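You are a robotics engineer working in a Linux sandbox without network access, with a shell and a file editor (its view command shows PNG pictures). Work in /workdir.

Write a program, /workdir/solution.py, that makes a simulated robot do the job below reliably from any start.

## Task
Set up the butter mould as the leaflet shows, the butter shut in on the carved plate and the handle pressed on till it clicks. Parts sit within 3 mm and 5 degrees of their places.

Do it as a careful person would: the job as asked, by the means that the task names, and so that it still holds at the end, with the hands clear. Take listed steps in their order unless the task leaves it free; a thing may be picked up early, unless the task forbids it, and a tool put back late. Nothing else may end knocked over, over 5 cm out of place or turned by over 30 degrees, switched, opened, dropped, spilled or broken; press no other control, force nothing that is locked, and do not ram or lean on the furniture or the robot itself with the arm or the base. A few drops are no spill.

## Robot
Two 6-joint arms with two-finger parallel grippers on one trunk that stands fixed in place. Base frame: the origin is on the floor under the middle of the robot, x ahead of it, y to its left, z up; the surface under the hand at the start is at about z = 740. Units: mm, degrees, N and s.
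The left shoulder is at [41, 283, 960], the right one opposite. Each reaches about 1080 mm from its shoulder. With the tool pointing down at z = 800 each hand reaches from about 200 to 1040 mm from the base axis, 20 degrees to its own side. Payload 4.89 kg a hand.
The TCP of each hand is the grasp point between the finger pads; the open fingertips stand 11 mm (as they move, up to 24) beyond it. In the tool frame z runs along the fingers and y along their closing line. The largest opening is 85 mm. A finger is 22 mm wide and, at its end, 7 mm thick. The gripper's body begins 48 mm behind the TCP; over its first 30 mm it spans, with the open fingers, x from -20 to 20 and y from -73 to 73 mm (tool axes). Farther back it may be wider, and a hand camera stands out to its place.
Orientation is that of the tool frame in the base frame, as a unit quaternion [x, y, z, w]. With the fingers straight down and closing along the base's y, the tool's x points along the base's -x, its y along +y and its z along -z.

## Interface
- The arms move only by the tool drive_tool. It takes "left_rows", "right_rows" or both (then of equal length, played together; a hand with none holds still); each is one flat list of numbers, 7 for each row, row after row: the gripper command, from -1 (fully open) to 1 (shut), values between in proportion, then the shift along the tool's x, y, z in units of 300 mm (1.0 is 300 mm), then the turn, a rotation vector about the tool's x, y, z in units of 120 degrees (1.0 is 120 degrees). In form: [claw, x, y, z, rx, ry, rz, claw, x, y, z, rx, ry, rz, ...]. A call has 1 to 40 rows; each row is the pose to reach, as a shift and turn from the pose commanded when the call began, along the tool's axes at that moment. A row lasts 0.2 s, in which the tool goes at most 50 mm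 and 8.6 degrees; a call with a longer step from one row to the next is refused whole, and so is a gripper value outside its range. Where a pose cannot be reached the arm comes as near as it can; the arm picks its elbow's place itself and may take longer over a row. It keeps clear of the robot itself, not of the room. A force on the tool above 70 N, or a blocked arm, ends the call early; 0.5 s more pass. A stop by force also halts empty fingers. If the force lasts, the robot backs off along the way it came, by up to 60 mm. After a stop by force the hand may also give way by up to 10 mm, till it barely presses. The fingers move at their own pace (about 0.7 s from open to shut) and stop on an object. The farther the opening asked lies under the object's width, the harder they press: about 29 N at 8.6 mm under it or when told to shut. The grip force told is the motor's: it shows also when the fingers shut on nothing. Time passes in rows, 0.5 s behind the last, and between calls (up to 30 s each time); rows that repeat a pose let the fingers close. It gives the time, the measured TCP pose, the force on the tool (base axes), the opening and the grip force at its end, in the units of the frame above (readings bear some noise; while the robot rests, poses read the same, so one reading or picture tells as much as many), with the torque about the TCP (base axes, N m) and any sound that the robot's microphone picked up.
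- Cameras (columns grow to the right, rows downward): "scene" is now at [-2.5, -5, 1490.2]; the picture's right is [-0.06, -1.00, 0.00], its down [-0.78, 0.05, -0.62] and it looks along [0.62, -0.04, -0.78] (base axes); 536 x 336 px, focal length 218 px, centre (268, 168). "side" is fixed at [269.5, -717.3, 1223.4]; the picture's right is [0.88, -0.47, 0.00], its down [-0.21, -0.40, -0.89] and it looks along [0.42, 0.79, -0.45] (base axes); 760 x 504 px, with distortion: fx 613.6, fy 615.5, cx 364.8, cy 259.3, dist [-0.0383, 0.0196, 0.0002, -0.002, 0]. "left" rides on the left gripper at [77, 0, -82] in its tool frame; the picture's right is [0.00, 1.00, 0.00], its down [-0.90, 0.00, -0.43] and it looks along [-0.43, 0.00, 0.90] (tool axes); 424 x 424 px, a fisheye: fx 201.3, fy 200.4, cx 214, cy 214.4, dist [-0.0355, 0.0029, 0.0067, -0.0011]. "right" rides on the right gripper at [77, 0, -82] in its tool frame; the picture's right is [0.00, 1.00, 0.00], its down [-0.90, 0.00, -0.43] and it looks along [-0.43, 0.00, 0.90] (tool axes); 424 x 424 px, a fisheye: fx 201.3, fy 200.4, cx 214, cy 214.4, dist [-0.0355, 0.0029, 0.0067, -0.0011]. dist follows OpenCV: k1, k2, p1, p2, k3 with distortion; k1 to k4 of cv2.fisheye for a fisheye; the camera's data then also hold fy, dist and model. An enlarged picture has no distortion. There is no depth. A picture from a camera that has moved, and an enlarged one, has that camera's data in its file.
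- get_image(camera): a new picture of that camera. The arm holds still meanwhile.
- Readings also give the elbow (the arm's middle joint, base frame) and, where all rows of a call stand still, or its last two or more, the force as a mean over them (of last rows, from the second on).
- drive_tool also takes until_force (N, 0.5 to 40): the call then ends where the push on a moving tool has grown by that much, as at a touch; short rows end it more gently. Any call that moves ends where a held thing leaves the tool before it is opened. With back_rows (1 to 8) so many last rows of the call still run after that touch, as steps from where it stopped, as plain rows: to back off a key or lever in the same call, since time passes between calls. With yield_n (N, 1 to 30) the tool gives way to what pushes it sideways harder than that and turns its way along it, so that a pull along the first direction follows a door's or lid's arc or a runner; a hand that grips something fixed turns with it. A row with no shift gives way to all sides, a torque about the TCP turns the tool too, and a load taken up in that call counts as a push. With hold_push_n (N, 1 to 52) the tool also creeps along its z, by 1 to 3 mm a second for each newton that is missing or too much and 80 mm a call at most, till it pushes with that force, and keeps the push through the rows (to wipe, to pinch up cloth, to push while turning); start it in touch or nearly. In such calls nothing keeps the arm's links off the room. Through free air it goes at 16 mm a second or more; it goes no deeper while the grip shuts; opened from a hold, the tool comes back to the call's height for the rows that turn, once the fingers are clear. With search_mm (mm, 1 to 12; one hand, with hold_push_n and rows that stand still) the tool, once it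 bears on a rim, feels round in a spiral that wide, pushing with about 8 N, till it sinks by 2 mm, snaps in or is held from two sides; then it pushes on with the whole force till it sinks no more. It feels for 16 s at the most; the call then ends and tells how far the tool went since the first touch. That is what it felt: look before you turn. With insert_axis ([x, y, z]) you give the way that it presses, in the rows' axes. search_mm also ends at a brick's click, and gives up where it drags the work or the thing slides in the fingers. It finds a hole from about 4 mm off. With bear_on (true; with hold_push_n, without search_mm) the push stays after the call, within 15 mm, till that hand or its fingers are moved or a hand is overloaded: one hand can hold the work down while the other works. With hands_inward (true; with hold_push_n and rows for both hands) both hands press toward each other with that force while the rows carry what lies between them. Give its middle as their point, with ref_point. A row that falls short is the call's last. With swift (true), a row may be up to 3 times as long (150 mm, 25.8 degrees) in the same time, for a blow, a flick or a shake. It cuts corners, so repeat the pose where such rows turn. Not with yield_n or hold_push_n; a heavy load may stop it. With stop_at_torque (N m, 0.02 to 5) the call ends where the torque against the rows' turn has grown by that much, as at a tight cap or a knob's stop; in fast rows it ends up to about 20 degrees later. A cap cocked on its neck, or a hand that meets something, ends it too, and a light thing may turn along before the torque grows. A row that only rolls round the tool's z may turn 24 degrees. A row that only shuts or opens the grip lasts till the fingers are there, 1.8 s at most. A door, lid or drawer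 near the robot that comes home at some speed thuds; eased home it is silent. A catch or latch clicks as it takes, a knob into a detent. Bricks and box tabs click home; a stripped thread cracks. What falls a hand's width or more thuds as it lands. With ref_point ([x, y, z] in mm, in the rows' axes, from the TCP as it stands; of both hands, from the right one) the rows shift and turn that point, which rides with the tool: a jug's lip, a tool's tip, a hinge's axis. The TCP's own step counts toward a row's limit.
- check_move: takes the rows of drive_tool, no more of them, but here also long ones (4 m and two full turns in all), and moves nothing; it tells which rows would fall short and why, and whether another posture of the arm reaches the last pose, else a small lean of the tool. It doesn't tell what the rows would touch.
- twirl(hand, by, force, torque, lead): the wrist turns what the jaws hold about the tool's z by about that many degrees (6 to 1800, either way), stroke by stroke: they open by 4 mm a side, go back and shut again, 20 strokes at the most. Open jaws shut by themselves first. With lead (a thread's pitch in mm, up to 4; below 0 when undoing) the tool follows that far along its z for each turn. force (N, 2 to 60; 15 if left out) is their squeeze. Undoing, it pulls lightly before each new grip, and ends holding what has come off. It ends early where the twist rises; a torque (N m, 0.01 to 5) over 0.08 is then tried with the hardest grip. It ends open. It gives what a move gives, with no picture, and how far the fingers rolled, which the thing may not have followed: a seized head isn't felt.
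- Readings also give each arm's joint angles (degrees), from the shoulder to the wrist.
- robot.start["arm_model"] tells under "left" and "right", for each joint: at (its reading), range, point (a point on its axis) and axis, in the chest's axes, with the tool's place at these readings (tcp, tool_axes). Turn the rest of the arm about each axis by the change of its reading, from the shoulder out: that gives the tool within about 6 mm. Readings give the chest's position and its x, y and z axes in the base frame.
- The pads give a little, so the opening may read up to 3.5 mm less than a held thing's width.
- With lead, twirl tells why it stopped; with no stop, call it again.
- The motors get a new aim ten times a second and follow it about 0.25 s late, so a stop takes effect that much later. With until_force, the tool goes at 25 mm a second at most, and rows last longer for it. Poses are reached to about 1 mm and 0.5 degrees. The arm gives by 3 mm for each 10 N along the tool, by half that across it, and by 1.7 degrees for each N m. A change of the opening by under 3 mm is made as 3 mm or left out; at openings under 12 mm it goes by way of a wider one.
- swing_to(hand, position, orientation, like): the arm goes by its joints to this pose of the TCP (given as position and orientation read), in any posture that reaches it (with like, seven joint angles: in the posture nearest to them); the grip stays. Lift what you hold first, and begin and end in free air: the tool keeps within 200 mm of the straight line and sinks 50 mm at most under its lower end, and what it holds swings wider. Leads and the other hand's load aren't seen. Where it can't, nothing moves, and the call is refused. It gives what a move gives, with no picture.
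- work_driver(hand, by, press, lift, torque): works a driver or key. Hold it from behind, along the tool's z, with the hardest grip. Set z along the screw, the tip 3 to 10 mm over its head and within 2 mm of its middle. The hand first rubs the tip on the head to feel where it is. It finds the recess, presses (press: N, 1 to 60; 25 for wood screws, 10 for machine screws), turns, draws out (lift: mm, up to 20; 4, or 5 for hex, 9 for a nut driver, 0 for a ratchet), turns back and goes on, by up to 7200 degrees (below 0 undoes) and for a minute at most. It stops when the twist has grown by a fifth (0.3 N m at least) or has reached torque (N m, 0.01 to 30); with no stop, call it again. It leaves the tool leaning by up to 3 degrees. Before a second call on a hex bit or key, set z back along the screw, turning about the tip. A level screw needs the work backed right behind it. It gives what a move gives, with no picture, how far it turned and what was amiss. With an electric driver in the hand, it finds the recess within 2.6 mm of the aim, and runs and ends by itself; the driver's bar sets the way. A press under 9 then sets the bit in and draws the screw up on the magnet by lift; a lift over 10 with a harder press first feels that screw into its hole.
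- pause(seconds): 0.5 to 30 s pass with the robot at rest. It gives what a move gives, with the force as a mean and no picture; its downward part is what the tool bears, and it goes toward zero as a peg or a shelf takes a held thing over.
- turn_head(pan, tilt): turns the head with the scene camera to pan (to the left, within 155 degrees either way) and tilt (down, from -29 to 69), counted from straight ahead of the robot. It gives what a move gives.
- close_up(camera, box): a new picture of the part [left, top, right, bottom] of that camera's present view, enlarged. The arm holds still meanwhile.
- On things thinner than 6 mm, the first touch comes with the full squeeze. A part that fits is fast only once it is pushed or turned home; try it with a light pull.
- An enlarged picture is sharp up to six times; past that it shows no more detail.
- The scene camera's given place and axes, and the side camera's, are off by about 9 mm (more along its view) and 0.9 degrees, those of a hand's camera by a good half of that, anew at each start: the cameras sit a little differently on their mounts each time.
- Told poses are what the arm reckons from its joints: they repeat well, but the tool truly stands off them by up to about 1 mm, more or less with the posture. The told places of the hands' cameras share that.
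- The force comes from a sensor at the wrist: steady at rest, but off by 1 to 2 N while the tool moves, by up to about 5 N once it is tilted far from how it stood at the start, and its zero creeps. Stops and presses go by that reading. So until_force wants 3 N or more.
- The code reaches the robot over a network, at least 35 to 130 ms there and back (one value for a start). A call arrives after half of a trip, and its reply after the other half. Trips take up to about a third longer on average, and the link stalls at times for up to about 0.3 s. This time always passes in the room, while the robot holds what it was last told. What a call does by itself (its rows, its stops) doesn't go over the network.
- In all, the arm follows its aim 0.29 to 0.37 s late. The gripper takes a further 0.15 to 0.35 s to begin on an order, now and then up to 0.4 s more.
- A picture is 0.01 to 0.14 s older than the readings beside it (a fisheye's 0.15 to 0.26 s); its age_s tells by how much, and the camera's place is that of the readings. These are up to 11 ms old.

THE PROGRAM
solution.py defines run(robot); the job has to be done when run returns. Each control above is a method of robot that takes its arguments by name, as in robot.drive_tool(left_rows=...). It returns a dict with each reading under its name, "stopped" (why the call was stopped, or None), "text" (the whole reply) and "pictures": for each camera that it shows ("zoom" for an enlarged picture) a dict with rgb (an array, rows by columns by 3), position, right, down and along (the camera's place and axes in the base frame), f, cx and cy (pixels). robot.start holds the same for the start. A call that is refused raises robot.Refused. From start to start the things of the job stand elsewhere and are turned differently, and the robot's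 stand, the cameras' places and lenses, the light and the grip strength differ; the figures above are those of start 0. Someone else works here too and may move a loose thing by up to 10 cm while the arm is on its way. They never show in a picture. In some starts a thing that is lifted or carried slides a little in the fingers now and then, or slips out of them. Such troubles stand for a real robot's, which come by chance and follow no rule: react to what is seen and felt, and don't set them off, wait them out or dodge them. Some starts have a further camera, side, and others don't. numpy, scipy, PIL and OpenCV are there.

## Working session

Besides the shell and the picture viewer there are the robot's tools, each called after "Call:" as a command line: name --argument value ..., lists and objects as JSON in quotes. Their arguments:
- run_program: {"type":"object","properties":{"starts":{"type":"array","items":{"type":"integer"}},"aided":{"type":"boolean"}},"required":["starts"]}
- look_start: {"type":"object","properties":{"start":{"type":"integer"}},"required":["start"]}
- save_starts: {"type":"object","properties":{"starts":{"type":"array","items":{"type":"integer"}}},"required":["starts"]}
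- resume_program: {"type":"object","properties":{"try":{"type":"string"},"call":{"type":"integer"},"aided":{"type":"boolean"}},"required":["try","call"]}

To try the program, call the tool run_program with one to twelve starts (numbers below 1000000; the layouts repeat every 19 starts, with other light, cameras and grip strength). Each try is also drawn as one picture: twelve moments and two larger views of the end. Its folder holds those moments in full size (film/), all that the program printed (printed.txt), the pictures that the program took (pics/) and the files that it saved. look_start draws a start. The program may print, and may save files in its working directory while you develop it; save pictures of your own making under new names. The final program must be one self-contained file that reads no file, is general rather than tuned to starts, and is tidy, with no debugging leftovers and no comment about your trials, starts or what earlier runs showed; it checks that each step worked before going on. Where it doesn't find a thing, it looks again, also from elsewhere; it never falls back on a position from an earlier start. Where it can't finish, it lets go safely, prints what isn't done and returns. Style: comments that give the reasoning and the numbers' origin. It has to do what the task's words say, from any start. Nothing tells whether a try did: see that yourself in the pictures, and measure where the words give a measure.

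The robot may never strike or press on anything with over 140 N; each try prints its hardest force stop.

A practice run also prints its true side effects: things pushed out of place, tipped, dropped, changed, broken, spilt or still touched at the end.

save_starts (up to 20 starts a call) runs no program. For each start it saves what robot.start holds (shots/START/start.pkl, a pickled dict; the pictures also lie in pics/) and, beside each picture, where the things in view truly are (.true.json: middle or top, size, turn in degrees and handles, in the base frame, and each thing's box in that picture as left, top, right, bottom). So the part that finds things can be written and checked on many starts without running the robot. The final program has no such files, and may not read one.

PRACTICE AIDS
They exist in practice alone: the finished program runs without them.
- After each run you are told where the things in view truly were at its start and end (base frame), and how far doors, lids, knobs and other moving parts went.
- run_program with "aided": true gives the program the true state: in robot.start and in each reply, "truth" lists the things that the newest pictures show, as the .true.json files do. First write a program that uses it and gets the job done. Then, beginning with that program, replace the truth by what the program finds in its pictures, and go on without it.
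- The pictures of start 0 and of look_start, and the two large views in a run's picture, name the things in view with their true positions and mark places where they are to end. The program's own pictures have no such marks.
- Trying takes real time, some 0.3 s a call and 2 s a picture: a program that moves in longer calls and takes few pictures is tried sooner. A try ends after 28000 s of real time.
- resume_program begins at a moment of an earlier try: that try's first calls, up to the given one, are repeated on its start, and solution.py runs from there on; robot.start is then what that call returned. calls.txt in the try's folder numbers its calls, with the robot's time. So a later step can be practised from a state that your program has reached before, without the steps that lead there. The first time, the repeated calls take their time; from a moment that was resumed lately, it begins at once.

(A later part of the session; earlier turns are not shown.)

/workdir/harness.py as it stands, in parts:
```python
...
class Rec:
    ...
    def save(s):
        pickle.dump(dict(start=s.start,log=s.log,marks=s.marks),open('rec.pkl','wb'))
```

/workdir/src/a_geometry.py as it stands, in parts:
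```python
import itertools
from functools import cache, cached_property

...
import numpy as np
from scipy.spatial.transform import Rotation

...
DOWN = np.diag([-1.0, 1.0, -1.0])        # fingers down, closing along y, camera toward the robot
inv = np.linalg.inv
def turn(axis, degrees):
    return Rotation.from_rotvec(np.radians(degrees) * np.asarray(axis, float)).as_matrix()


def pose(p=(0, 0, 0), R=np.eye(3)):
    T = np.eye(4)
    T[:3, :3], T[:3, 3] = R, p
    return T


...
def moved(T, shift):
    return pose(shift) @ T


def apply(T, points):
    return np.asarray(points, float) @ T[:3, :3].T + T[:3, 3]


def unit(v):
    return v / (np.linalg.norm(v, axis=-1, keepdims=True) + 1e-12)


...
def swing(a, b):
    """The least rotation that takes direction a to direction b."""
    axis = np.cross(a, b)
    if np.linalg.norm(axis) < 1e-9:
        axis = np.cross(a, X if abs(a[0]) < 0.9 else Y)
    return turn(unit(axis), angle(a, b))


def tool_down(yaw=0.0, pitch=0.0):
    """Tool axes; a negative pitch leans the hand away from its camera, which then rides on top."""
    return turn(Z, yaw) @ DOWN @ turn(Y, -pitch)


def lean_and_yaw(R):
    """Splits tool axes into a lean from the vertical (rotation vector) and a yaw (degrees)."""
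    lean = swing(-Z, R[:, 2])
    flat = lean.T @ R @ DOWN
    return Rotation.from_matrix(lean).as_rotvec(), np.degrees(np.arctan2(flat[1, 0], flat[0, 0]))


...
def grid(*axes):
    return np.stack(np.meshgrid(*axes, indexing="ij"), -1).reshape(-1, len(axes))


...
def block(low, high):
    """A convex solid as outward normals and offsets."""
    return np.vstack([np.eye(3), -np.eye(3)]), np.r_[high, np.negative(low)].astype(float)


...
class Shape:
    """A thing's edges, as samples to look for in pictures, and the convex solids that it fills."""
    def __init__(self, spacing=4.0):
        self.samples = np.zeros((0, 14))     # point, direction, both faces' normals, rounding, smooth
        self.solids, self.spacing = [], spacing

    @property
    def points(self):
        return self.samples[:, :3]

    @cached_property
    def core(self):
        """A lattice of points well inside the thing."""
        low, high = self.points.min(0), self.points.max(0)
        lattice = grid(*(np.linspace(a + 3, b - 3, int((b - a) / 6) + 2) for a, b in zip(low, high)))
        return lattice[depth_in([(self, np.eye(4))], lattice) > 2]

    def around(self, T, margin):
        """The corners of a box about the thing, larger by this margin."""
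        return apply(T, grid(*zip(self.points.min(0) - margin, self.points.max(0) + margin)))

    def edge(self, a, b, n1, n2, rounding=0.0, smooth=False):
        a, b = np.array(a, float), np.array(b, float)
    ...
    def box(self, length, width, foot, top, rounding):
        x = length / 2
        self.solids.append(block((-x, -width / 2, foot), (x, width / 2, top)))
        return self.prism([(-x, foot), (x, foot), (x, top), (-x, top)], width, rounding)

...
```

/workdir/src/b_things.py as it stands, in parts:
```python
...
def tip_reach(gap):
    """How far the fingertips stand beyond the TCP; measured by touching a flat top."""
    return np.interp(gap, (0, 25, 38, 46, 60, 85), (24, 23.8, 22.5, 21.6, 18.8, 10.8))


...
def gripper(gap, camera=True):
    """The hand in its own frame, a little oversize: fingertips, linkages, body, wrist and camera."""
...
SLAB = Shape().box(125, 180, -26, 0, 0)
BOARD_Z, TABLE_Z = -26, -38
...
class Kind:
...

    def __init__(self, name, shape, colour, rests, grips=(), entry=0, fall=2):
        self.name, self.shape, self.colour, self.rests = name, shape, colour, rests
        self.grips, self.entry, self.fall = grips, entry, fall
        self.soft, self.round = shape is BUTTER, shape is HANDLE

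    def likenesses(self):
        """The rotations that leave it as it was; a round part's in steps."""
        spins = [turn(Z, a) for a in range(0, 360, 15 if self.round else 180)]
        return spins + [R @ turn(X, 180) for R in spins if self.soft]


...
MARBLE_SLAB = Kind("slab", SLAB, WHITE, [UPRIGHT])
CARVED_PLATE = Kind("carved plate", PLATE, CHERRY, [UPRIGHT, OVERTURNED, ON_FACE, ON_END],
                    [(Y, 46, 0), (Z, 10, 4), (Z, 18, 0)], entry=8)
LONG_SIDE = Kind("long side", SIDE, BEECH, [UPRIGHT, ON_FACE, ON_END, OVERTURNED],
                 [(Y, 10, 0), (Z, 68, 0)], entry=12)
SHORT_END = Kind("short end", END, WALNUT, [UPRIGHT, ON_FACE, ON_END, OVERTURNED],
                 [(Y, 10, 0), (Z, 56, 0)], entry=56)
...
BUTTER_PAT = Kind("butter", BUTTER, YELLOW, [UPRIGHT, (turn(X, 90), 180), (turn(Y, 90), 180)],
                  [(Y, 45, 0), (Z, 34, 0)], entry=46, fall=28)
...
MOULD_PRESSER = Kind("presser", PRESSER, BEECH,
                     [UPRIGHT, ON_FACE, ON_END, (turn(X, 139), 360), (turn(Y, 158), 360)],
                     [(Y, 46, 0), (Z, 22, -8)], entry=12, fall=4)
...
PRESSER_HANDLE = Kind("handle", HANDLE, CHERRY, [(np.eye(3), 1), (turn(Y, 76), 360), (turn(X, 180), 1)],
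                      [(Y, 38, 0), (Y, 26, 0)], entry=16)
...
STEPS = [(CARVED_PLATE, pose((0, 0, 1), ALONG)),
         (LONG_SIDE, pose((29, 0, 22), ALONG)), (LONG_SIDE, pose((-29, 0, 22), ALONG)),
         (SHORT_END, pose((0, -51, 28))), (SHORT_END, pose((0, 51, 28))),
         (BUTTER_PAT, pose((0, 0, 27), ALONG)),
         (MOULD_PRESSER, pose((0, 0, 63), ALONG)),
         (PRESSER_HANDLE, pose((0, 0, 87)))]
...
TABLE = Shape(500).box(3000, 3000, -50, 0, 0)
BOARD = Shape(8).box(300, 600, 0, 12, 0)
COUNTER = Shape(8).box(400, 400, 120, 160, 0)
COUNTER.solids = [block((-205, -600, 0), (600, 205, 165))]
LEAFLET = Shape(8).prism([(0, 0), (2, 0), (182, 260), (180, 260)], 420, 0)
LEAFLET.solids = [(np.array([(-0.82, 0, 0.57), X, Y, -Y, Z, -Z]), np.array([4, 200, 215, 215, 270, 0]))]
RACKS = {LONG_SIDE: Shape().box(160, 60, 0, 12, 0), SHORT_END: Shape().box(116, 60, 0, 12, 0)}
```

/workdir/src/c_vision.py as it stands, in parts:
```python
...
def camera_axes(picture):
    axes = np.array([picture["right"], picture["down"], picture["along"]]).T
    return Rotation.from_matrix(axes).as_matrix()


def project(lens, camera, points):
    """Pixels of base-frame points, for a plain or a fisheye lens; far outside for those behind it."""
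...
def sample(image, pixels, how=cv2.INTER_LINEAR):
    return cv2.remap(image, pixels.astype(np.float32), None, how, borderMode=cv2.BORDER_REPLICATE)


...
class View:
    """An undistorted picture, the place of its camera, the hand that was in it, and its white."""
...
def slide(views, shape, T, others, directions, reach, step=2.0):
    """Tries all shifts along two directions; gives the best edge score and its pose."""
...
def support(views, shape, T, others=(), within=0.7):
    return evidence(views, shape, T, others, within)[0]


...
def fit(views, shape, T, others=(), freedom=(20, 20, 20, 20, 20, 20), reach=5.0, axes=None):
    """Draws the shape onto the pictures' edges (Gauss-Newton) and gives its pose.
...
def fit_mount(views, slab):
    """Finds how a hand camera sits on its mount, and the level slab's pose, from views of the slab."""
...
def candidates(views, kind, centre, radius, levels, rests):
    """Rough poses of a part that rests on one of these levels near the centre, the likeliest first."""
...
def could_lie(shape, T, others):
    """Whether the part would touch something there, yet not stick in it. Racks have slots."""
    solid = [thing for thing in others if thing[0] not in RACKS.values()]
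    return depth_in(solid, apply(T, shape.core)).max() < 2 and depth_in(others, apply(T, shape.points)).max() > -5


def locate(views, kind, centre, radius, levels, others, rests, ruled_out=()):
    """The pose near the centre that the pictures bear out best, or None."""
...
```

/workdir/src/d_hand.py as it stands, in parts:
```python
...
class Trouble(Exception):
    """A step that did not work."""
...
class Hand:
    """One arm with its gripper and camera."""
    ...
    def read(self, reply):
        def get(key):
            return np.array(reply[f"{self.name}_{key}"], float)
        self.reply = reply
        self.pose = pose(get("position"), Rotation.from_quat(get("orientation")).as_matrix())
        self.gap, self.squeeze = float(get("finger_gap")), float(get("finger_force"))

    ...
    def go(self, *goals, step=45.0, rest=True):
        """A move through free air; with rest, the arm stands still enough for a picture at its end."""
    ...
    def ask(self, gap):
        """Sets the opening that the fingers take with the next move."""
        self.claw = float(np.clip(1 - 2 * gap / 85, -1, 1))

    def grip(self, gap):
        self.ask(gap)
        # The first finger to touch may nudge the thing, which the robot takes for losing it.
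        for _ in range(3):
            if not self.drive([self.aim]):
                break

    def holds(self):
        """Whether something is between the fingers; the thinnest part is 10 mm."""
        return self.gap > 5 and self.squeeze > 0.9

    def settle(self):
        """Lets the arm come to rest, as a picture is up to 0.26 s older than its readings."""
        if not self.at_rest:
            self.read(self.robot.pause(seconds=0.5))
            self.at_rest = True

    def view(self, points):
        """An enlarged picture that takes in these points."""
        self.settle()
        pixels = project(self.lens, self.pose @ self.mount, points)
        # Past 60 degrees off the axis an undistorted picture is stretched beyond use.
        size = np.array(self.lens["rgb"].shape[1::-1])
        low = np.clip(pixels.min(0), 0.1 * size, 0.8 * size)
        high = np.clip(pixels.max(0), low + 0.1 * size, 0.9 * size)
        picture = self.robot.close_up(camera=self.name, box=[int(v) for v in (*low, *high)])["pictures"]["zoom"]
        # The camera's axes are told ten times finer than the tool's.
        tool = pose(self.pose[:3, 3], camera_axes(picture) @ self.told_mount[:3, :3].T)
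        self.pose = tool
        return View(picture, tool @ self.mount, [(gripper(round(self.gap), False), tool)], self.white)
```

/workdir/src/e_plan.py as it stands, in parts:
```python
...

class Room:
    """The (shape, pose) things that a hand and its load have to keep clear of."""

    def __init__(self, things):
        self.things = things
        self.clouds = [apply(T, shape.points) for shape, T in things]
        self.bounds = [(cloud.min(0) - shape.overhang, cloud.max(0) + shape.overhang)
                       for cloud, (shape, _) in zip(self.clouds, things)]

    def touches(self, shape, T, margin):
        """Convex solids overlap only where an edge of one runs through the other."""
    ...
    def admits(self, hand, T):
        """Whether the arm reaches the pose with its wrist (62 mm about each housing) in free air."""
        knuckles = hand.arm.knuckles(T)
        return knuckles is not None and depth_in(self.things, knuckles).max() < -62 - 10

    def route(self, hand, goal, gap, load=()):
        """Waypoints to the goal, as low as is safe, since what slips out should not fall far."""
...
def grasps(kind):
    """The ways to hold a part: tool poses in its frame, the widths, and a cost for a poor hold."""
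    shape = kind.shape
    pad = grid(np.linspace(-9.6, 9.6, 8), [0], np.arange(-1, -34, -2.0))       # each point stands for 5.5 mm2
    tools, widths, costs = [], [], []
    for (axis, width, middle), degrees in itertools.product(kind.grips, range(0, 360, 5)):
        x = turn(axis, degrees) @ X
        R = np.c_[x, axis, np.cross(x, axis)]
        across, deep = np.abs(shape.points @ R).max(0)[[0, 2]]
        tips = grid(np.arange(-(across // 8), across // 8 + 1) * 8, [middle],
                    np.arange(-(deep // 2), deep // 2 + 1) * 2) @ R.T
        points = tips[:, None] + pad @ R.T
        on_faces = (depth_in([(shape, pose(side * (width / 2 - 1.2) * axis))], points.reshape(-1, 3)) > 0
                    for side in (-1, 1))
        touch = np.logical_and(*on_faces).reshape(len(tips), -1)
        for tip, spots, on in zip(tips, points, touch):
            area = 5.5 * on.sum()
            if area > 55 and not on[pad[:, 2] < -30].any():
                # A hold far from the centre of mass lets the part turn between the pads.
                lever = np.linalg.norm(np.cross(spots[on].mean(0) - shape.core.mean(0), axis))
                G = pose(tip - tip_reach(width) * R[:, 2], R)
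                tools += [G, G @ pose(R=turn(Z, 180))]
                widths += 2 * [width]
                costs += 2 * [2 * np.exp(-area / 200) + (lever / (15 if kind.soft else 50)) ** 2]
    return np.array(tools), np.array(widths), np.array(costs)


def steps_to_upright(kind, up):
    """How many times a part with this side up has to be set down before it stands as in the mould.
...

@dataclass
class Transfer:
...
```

```bash
cd /workdir && python3 - <<'E'
s=open('src/e_plan.py').read()
s=s.replace('''        self.bounds = [(cloud.min(0) - shape.overhang, cloud.max(0) + shape.overhang)
                       for cloud, (shape, _) in zip(self.clouds, things)]''','''        self.bounds = [(cloud.min(0) - (6, 6, 200), cloud.max(0) + 6) for cloud in self.clouds]''')
s=s.replace('''                G = pose(tip - tip_reach(width) * R[:, 2], R)''','''                spare = (tip - spots[on].mean(0)) @ R[:, 2]
                G = pose(tip - tip_reach(width) * R[:, 2], R)''').replace("+ (lever / (15 if kind.soft else 50)) ** 2]","+ (lever / (15 if kind.soft else 50)) ** 2 - spare / 200]")
a=s.index('@dataclass')
s=s[:a]+'''def backed(T, distance):
    return T @ pose((0, 0, -distance))


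def yaw_of(T):
    return lean_and_yaw(T[:3, :3])[1]


@dataclass
class Transfer:
    """One pick and place. Its purpose is to "seat" the part, to "turn" it over or to "fetch" it nearer."""
    hand: Hand
    purpose: str
    pick: np.ndarray     # the tool's pose
    held: np.ndarray     # the part's pose in the tool's frame
    goal: np.ndarray     # the part's pose
    width: float         # of the part between the pads, once they lie flat on it
    span: float          # of the part along the closing line, as it lies
    opening: int


class Planner:
    """Finds the cheapest transfers that take a part at pose T to its seat, or a step toward that."""

    def __init__(self, kind, T, seat, room, spots):
        self.kind, self.T, self.seat, self.room, self.spots = kind, T, seat, room, spots

    def options(self):
        """(cost, the part's pose, the tool's in its frame, width, purpose, side up at the goal)."""
        kind, shape = self.kind, self.kind.shape
        steps = steps_to_upright(kind, self.T[2, :3])
        aims = [("seat", up, 0) for up in ([Z, -Z] if kind.soft else [Z])]
        aims += [("turn", up, 2.5 + 2.5 * steps_to_upright(kind, up))
                 for up in ([Z, unit(X + 0.1 * Z), unit(0.1 * Z - X)] if kind.round else [Z, -Z, X, -X])
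                 if steps_to_upright(kind, up) < steps]
        # At the end of the arm's reach the pads may have to meet the part askew; that is good for a fetch only.
        variants = ([(self.T @ pose(R=spin), 0) for spin in kind.likenesses()] if kind.round
                    else [(self.T, roll) for roll in range(-32, 33, 8)])
        found = []
        for (T, roll), width in itertools.product(variants, {grip[1] for grip in kind.grips}):
            tools, widths, poor = grasps(kind)
            tools, poor = tools[widths == width], poor[widths == width]
            tools[:, :3] = Rotation.from_rotvec(np.radians(roll) * tools[:, :3, 0]).as_matrix() @ tools[:, :3]

            def lean(up, lift):
                """The tool's lean with this side of the part up; endless where it would be in the table."""
                local = up @ tools[:, :3]
                lowest = local[:, 3] + (local[:, :3] @ gripper(width + 10).hull.T).min(1)
                clear = (lowest + lift > (shape.points @ up).min() + 0.8) & (np.abs(local[:, 1]) < 0.6)
                return np.where(clear, np.degrees(np.arccos(np.clip(-local[:, 2], -1, 1))), np.inf)

            picking = lean(T[2, :3], 0)
            # With the camera toward the robot the wrist is in the middle of its range.
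            base = poor + abs(roll) / 10 + 0.5 * (picking / 30) ** 2 + 0.15 * tools[:, :3, 0] @ T[0, :3]
            for purpose, up, extra in ([] if roll else aims) + [("fetch", T[2, :3], 3 + 2.5 * steps)]:
                placing = lean(up, 0)
                cost = base + extra + (1.5 if purpose == "seat" else 0.3) * (placing / 30) ** 2
                usable = (picking < 63) & (placing < (41 if purpose == "seat" else 63))
                found += [(cost[i], T, tools[i], width, purpose, up) for i in np.flatnonzero(usable)]
        return sorted(found, key=lambda option: option[0])

    def goals(self, hand, purpose, up, G, width, start):
        """Poses of the part in which this hand, holding it by G, can set it down; the handiest first."""
        kind = self.kind
        if purpose == "seat":
            seats = (self.seat @ pose(R=R) for R in kind.likenesses())
            groups = [[T for T in seats if T[2, :3] @ up > 0.9]]
            fall, hover = kind.fall, kind.entry + HOVER
        else:
            foot = (kind.shape.points @ up).min()
            groups = ([pose(spot - foot * Z, turn(Z, a) @ swing(up, Z)) for a in range(0, 360, 30)]
                      for spot in self.spots[:8])
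            fall, hover = 0, HOVER
        for group in groups:
            for T in sorted(group, key=lambda T: abs(yaw_of(T @ G)) + 0.6 * abs(yaw_of(T @ G) - yaw_of(start))):
                place = moved(T @ G, fall * Z)
                if (not any(self.room.touches(gripper(width + 14), backed(place, d), 0.7) for d in (0, 25))
                        and all(self.room.admits(hand, U) for U in (place, moved(T @ G, hover * Z)))):
                    yield T

    def transfers(self, hands):
        itself = Room([(self.kind.shape, self.T)])
        for _, T, G, width, purpose, up in self.options():
            pick = T @ G
            span = width + np.ptp(self.kind.shape.points @ G[:3, 1]) - np.ptp(self.kind.shape.points @ G[:3, 1].round())
            openings = [opening for opening in (min(85, round(span) + 24), round(span) + 10) if opening <= 85]
            opening = next((o for o in openings
                            if not any(self.room.touches(gripper(o), backed(pick, d), 0.7) for d in (0, 25, 50))), None)
            if opening is None or itself.touches(gripper(round(span) + 2), pick, -0.5):
                continue
            for hand in hands:
                if all(self.room.admits(hand, U) for U in (pick, backed(pick, APPROACH), moved(pick, LIFT * Z))):
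                    for goal in itertools.islice(self.goals(hand, purpose, up, G, width, pick), 2):
                        yield Transfer(hand, purpose, pick, inv(G), goal, width, span, opening)
'''
s=s.replace('''class Room:''','''APPROACH = 50       # mm back along the fingers for the last look before a grip; the deepest grip is 30
LIFT = 30           # mm straight up after a grip, which clears the racks
HOVER = 22          # mm over the first possible touch, in case the part has slid down in the fingers


class Room:''')
open('src/e_plan.py','w').write(s)

s=open('src/a_geometry.py').read()
s=s.replace("from functools import cache, cached_property","from dataclasses import dataclass\nfrom functools import cache, cached_property").replace("from scipy.spatial.transform","from scipy.spatial import ConvexHull\nfrom scipy.spatial.transform")
s=s.replace('''    def around(self''','''    @cached_property
    def hull(self):
        return self.points[ConvexHull(self.points).vertices]

    def around(self''')
open('src/a_geometry.py','w').write(s)

s=open('src/b_things.py').read()
s=s.replace('''COUNTER = Shape(8).box(400, 400, 120, 160, 0)
COUNTER.solids = [block((-205, -600, 0), (600, 205, 165))]''','''COUNTER = Shape(8).box(600, 600, 120, 160, 0)
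COUNTER.solids = [block((-304, -304, 0), (304, 304, 164))]''').replace("np.array([4, 200, 215, 215, 270, 0])","np.array([3, 188, 215, 215, 265, 0])")
s=s.replace("entry=0, fall=2)","entry=0, fall=0.0)")
open('src/b_things.py','w').write(s)
E
cat > src/f_job.py <<'E'


# ---------------------------------------------------------------- the job

@dataclass(eq=False)
class Part:
    kind: Kind
    seat: np.ndarray             # in the slab's frame
    T: np.ndarray = None         # where it was last seen
    done: bool = False


def square(centre, radius):
    return centre + grid((-radius, radius), (-radius, radius), (0,))


class Job:
    def __init__(self, robot):
        self.robot = robot
        self.hands = [Hand(robot, "left"), Hand(robot, "right")]
        self.parts = [Part(kind, seat) for kind, seat in STEPS]
        self.slab, self.fixed, self.busy = None, {}, None

    # ---- moving about

    def things(self, without=None):
        return list(self.fixed.values()) + [(part.kind.shape, part.T) for part in self.parts
                                            if part.T is not None and part is not without]

    def travel(self, hand, goal, part=None, held=None):
        """Takes the hand to the goal, with the part that it holds, once the other hand is out of the way."""
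        if self.busy not in (None, hand):
            self.park(self.busy)
        self.busy = hand
        gap = round(max(hand.gap, 42.5 * (1 - hand.claw)))
        load = [(part.kind.shape, held)] if part else []
        for last in (False, False, True):
            try:
                way = Room(self.things(part)).route(hand, goal, gap, load)
                return hand.go(*way, step=25 if part and part.kind.soft else 45)
            except Stopped:
                # The robot also reports a loss when the thing only slides a little.
                if part and not hand.holds():
                    part.T = hand.pose @ held
                    raise Trouble(f"the {part.kind.name} slipped out of the fingers") from None
                if last or "left the tool" not in hand.reply["stopped"]:
                    raise

    def park(self, hand):
        """High up before its own shoulder, a hand is clear of the table and of the other arm's work."""
        self.busy = None
        self.travel(hand, pose((450, hand.side * 400, 1100), DOWN))
        self.busy = None

    def hands_for(self, point):
        """Both hands, the one on that side first; in the middle the one that is already out."""
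        return sorted(self.hands, key=lambda hand: -hand.side * point[1] - 150 * (hand is self.busy))

    # ---- looking

    def look(self, centre, radius, hands=None, bearings=(-35, 35)):
        """Pictures of the square about the centre, from above and from each of these bearings."""
        room, views = Room(self.things()), []
        count = int(np.ceil(radius / 170))
        middles = (2 * np.arange(count) + 1 - count) * radius / count
        tiles = [square(centre + offset, radius / count + (25 if count == 1 else 60))
                 for offset in grid(middles, middles, (0,))]
        for bearing in bearings:
            # 15 degrees of pitch swing the fingers out of the picture; more of it lengthens the reach.
            for rise, yaw, pitch, hand in itertools.product((0, 50, 110), (bearing, bearing / 3), (15, 30),
                                                            hands or self.hands_for(centre)):
                R = tool_down(yaw, pitch)
                eye = centre + (140 + radius + rise) * (turn(Z, yaw) @ (-np.tan(np.radians(pitch + 13)), 0, 1))
                T = pose(eye - R @ hand.mount[:3, 3], R)
                if room.admits(hand, T) and not room.touches(gripper(85), T, 25):
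                    hand.ask(85)
                    self.travel(hand, T)
                    views += [hand.view(tile) for tile in tiles]
                    break
        return views

    def slab_guesses(self):
        """Where the slab may be by the head camera; if it isn't there, the head looks about."""
        for head in (None, (0, 55), (30, 50), (-30, 50)):
            if head:
                self.robot.turn_head(pan=head[0], tilt=head[1])
            picture = self.robot.get_image(camera="scene")["pictures"]["scene"]
            view = View(picture, pose(picture["position"], camera_axes(picture)))
            # The table is at about 740, and the slab lies on a board of 12 mm.
            yield from candidates([view], MARBLE_SLAB, (650, 0), 450, [752], MARBLE_SLAB.rests)[:2]

    def find_slab(self):
        """Finds the slab, and by it how each hand's camera sits on its mount and what it takes for white."""
        for guess in self.slab_guesses():
            views = self.look(guess[:3, 3], 160, bearings=(0,))
            for rough in candidates(views, MARBLE_SLAB, guess[:3, 3], 80, [752], MARBLE_SLAB.rests)[:1]:
                rough = rough if rough[0, 0] > 0 else rough @ pose(R=turn(Z, 180))
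                slab = fit(views, SLAB, rough, freedom=(10, 10, 3, 0.5, 0.5, 5), reach=6)
                if support(views, SLAB, slab, within=2) > 0.6:
                    self.furnish(pose(slab[:3, 3], turn(Z, np.degrees(np.arctan2(slab[1, 0], slab[0, 0])))))
                    if all(self.calibrate(hand) for hand in sorted(self.hands, key=lambda h: h is not self.busy)):
                        return
        raise Trouble("the slab was not found")

    def calibrate(self, hand):
        """Three yaws part the camera's shift from its tilt. Over the slab, its flanks can't mislead the fit."""
        views = []
        for yaw, pitch, height in ((75 * hand.side, -25, 190), (0, 12, 150), (-75 * hand.side, 12, 170)):
            R = tool_down(yaw, pitch)
            eye = self.slab[:3, 3] + (-30, -40 * np.sin(np.radians(yaw)), height)
            self.travel(hand, pose(eye - R @ hand.told_mount[:3, 3], R))
            views.append(hand.view(SLAB.around(self.slab, 15), hand.told_mount))
        error, slab = fit_mount(views, self.slab)
        if support(views, SLAB, slab) < 0.8:
            return False
        marble = apply(slab, grid((-50, 50), np.arange(-80, 81, 4), (0,)))
        hand.white = np.median(np.vstack([sample(view.rgb, view.pixels(marble)[None])[0] for view in views]), 0)
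        hand.mount = hand.told_mount @ error
        self.furnish(slab)
        return True

    def furnish(self, slab):
        """The slab and, till they have been looked at, the places to expect board, leaflet and counter."""
        self.slab = slab
        self.fixed = {name: (shape, slab @ pose((x, y, z))) for name, shape, x, y, z in (
            ("slab", SLAB, 0, 0, 0), ("table", TABLE, 0, 0, TABLE_Z), ("board", BOARD, 50, 0, TABLE_Z),
            ("leaflet", LEAFLET, 270, 0, TABLE_Z), ("counter", COUNTER, 370, -628, TABLE_Z))}

    def survey(self, bearings=(-35, 35)):
        """Pictures of the whole table, each half by the hand on its side."""
        return [view for hand in sorted(self.hands, key=lambda hand: hand is not self.busy)
                for view in self.look(apply(self.slab, (40, hand.side * 110, BOARD_Z)), 300, [hand], bearings)]

    def take_stock(self):
        """Where everything is; the parts are looked at closely when their turn comes."""
        views = self.survey()
        for name, reach, yaws in (("board", 60, (-3, 0, 3)), ("leaflet", 110, range(-12, 13, 3)), ("counter", 50, (0,))):
            shape, expected = self.fixed[name]
            _, T = max((slide(views, shape, expected @ pose(R=turn(Z, yaw)), (), (X, Y), reach, 5) for yaw in yaws),
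                       key=lambda pair: pair[0])
            T = fit(views, shape, T, freedom=(9, 9, 0.1, 0.02, 0.02, 3), reach=6)
            if support(views, shape, T, within=2.5) > 0.35:
                self.fixed[name] = (shape, T)
        for part in self.parts:
            rests = part.kind.rests[:1] if part.kind in RACKS else part.kind.rests
            part.T = self.search(part, views, apply(self.slab, (40, 0, 0)), 330, (TABLE_Z, BOARD_Z), rests)
            if part.T is not None and part.kind in RACKS:
                under = pose((*part.T[:2, 3], self.slab[2, 3] + BOARD_Z), swing(part.T[:3, 2], Z) @ part.T[:3, :3])
                self.fixed[part] = (RACKS[part.kind], under)

    def search(self, part, views, centre, radius, levels, rests, ruled_out=()):
        T = locate(views, part.kind, centre, radius, self.slab[2, 3] + np.array(levels), self.things(part),
                   rests, ruled_out)
        if T is not None and part.kind.round:
            # Its spin can't be seen; the grips count on a level y axis.
            y = unit(np.cross(Z, T[:3, 2] + 1e-3 * X))
            y = unit(y - (y @ T[:3, 2]) * T[:3, 2])
            T = pose(T[:3, 3], np.c_[np.cross(y, T[:3, 2]), y, T[:3, 2]])
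        return T

    def find(self, part):
        """Looks at the part closely. If it is not where it was: around there, then over the whole table."""
        kind, ruled_out = part.kind, []
        # What has slipped may lie on the table, the board, a rack, the slab or the walls, or lean on them.
        levels = (TABLE_Z, BOARD_Z, BOARD_Z + 12, 0, 56)
        leaning = [(turn(Y, b) @ turn(X, a), 360) for a in range(0, 360, 45) for b in (0, 45) if b or a % 90]
        last = None if part.T is None else np.r_[part.T[:2, 3], self.slab[2, 3] + BOARD_Z]
        if part.T is not None and not could_lie(kind.shape, part.T, self.things(part)):
            part.T = None
        rounds = [(150, (-35, 35), kind.rests), (None, (-35, 35), kind.rests),
                  (150, (-75, 0, 75), kind.rests + leaning), (None, (-60, 5, 60), kind.rests + leaning)]
        for radius, bearings, rests in [(0, (-35, 35), kind.rests)] + rounds:
            if radius and last is not None:
                part.T = self.search(part, self.look(last, radius, None, bearings), last, radius, levels, rests, ruled_out)
            elif radius is None:
                middle = apply(self.slab, (40, 0, 0))
                part.T = self.search(part, self.survey(bearings), middle, 330, levels[:3], rests, ruled_out)
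            if part.T is not None:
                rough, size = part.T, np.linalg.norm(kind.shape.points, axis=1).max()
                views = self.look(rough[:3, 3], size, None, bearings)
                foot = apply(rough, kind.shape.points)[:, 2].min() - self.slab[2, 3]
                near = [level for level in levels if abs(level - foot) < 15] or [foot]
                part.T = self.search(part, views, rough[:3, 3], 25, near, rests)
                if part.T is not None and support(views, kind.shape, part.T, self.things(part)) > 0.62:
                    return views
                part.T = None
                if radius != 0:
                    ruled_out.append(rough[:3, 3])
        raise Trouble(f"the {kind.name} was not found")
E
python3 - <<'E'
s=open('/workdir/src/d_hand.py').read()
s=s.replace('''    def view(self, points):
        """An enlarged picture that takes in these points."""
        self.settle()
        pixels = project(self.lens, self.pose @ self.mount, points)''','''    def view(self, points, mount=None):
        """An enlarged picture that takes in these points."""
        self.settle()
        mount = self.mount if mount is None else mount
        pixels = project(self.lens, self.pose @ mount, points)''').replace("View(picture, tool @ self.mount,","View(picture, tool @ mount,")
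open('/workdir/src/d_hand.py','w').write(s)
E
cat > devrun.py <<'E'
def eul(T): return np.r_[T[:3,3],Rotation.from_matrix(T[:3,:3]).as_euler('xyz',degrees=True)]
np.set_printoptions(precision=2,suppress=True,linewidth=200)
_view=Hand.view
def view(self,*a,**k):
    v=_view(self,*a,**k); self.robot.marks.append(dict(tag=self.robot.tag,call=len(self.robot.log),camera=v.camera,tool=v.hand[0][1],gap=self.gap,white=self.white,name=self.name)); return v
Hand.view=view
def run(robot):
    import harness
    robot=harness.Rec(robot); robot.tag=''
    try: job(robot)
    except Exception:
        import traceback; print(traceback.format_exc())
    robot.save()
E
cat > exp5.py <<'E'
def job(robot):
    j=Job(robot)
    for h in j.hands: j.park(h)
    robot.tag='slab'; j.find_slab()
    robot.tag='survey'; j.survey()
    robot.marks.append(dict(tag='state',slab=j.slab))
    print('ok',len(robot.log))
E
sed -i "s/def mview.*/def mview(r,m): return View(r['log'][m['call']-1][2]['pictures']['zoom'],m['camera'],[(gripper(round(m['gap']),False),m['tool'])],m['white'])/" load.py
python3 build.py devrun.py exp5.py; python3 -c "
import time;t=time.time()
exec(open('load.py').read())
for k in (CARVED_PLATE,LONG_SIDE,SHORT_END,BUTTER_PAT,MOULD_PRESSER,PRESSER_HANDLE): print(k.name,len(grasps(k)[0]),len(k.shape.core),round(time.time()-t,1))"
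```

```text
carved plate 43624 339 19.5
long side 47534 882 52.9
short end 34160 480 69.4
butter 34396 1008 77.7
presser 33958 614 92.0
handle 13832 132 100.7
```

Call:
run_program --starts '[1,5]' --aided true

```text
start 1: the program ran to its end; ended at 58 s after 39 calls; force stops 0; side effects: none; picture: runs/021_start1/film.png
truly, at the start (base frame, mm): carved plate middle [553.0, 89.0, 751.0], turned 39.0 degrees; long mould side middle [645.0, 150.0, 786.0], turned -90.0 degrees; short mould end middle [770.0, 150.0, 780.0], turned -90.0 degrees; long mould side middle [705.0, 150.0, 786.0], turned -90.0 degrees; short mould end middle [830.0, 150.0, 780.0], turned -90.0 degrees; cold butter pat middle [656.0, -331.0, 769.0], turned -169.0 degrees; mould presser middle [829.0, -15.0, 771.0], turned -40.0 degrees; presser handle middle [459.0, -44.0, 757.0], turned 108.0 degrees; grooved marble slab middle [685.0, -50.0, 765.0], turned -90.0 degrees; butter board middle [735.0, -50.0, 752.0], turned -90.0 degrees
truly, at the end (base frame, mm): carved plate middle [553.0, 89.0, 751.0], turned 39.0 degrees; long mould side middle [645.0, 150.0, 786.0], turned -90.0 degrees; short mould end middle [770.0, 150.0, 780.0], turned -90.0 degrees; long mould side middle [705.0, 150.0, 786.0], turned -90.0 degrees; short mould end middle [830.0, 150.0, 780.0], turned -90.0 degrees; cold butter pat middle [656.0, -331.0, 769.0], turned -169.0 degrees; mould presser middle [829.0, -15.0, 771.0], turned -40.0 degrees; presser handle middle [459.0, -44.0, 757.0], turned 108.0 degrees; grooved marble slab middle [685.0, -50.0, 765.0], turned -90.0 degrees
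ok 39

start 5: the program ran to its end; ended at 317 s after 136 calls; force stops 0; side effects: none; picture: runs/021_start5/film.png
truly, at the start (base frame, mm): carved plate middle [658.0, -115.0, 761.0], turned 96.0 degrees; long mould side middle [695.0, 300.0, 786.0], turned -90.0 degrees; short mould end middle [820.0, 300.0, 780.0], turned -90.0 degrees; long mould side middle [755.0, 300.0, 786.0], turned -90.0 degrees; short mould end middle [880.0, 300.0, 780.0], turned -90.0 degrees; cold butter pat middle [948.0, -132.0, 764.0], turned 89.0 degrees; mould presser middle [854.0, -35.0, 771.0], turned -106.0 degrees; presser handle middle [855.0, 131.0, 773.0], turned -27.0 degrees; grooved marble slab middle [735.0, 100.0, 765.0], turned -90.0 degrees
truly, at the end (base frame, mm): carved plate middle [658.0, -115.0, 761.0], turned 96.0 degrees; long mould side middle [695.0, 300.0, 786.0], turned -90.0 degrees; short mould end middle [820.0, 300.0, 780.0], turned -90.0 degrees; long mould side middle [755.0, 300.0, 786.0], turned -90.0 degrees; short mould end middle [880.0, 300.0, 780.0], turned -90.0 degrees; cold butter pat middle [948.0, -132.0, 764.0], turned 89.0 degrees; mould presser middle [854.0, -35.0, 771.0], turned -106.0 degrees; presser handle middle [855.0, 131.0, 773.0], turned -27.0 degrees; grooved marble slab middle [735.0, 100.0, 765.0], turned -90.0 degrees; butter board middle [785.0, 100.0, 752.0], turned -90.0 degrees; butter mould leaflet middle [1062.0, 147.0, 873.0], turned -92.0 degrees
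Traceback (most recent call last):
  File "solution.py", line 1214, in run
    try: job(robot)
         ~~~^^^^^^^
  File "solution.py", line 1221, in job
    robot.tag='slab'; j.find_slab()
                      ~~~~~~~~~~~^^
  File "solution.py", line 1116, in find_slab
    raise Trouble("the slab was not found")
<run_path>.Trouble: the slab was not found
```

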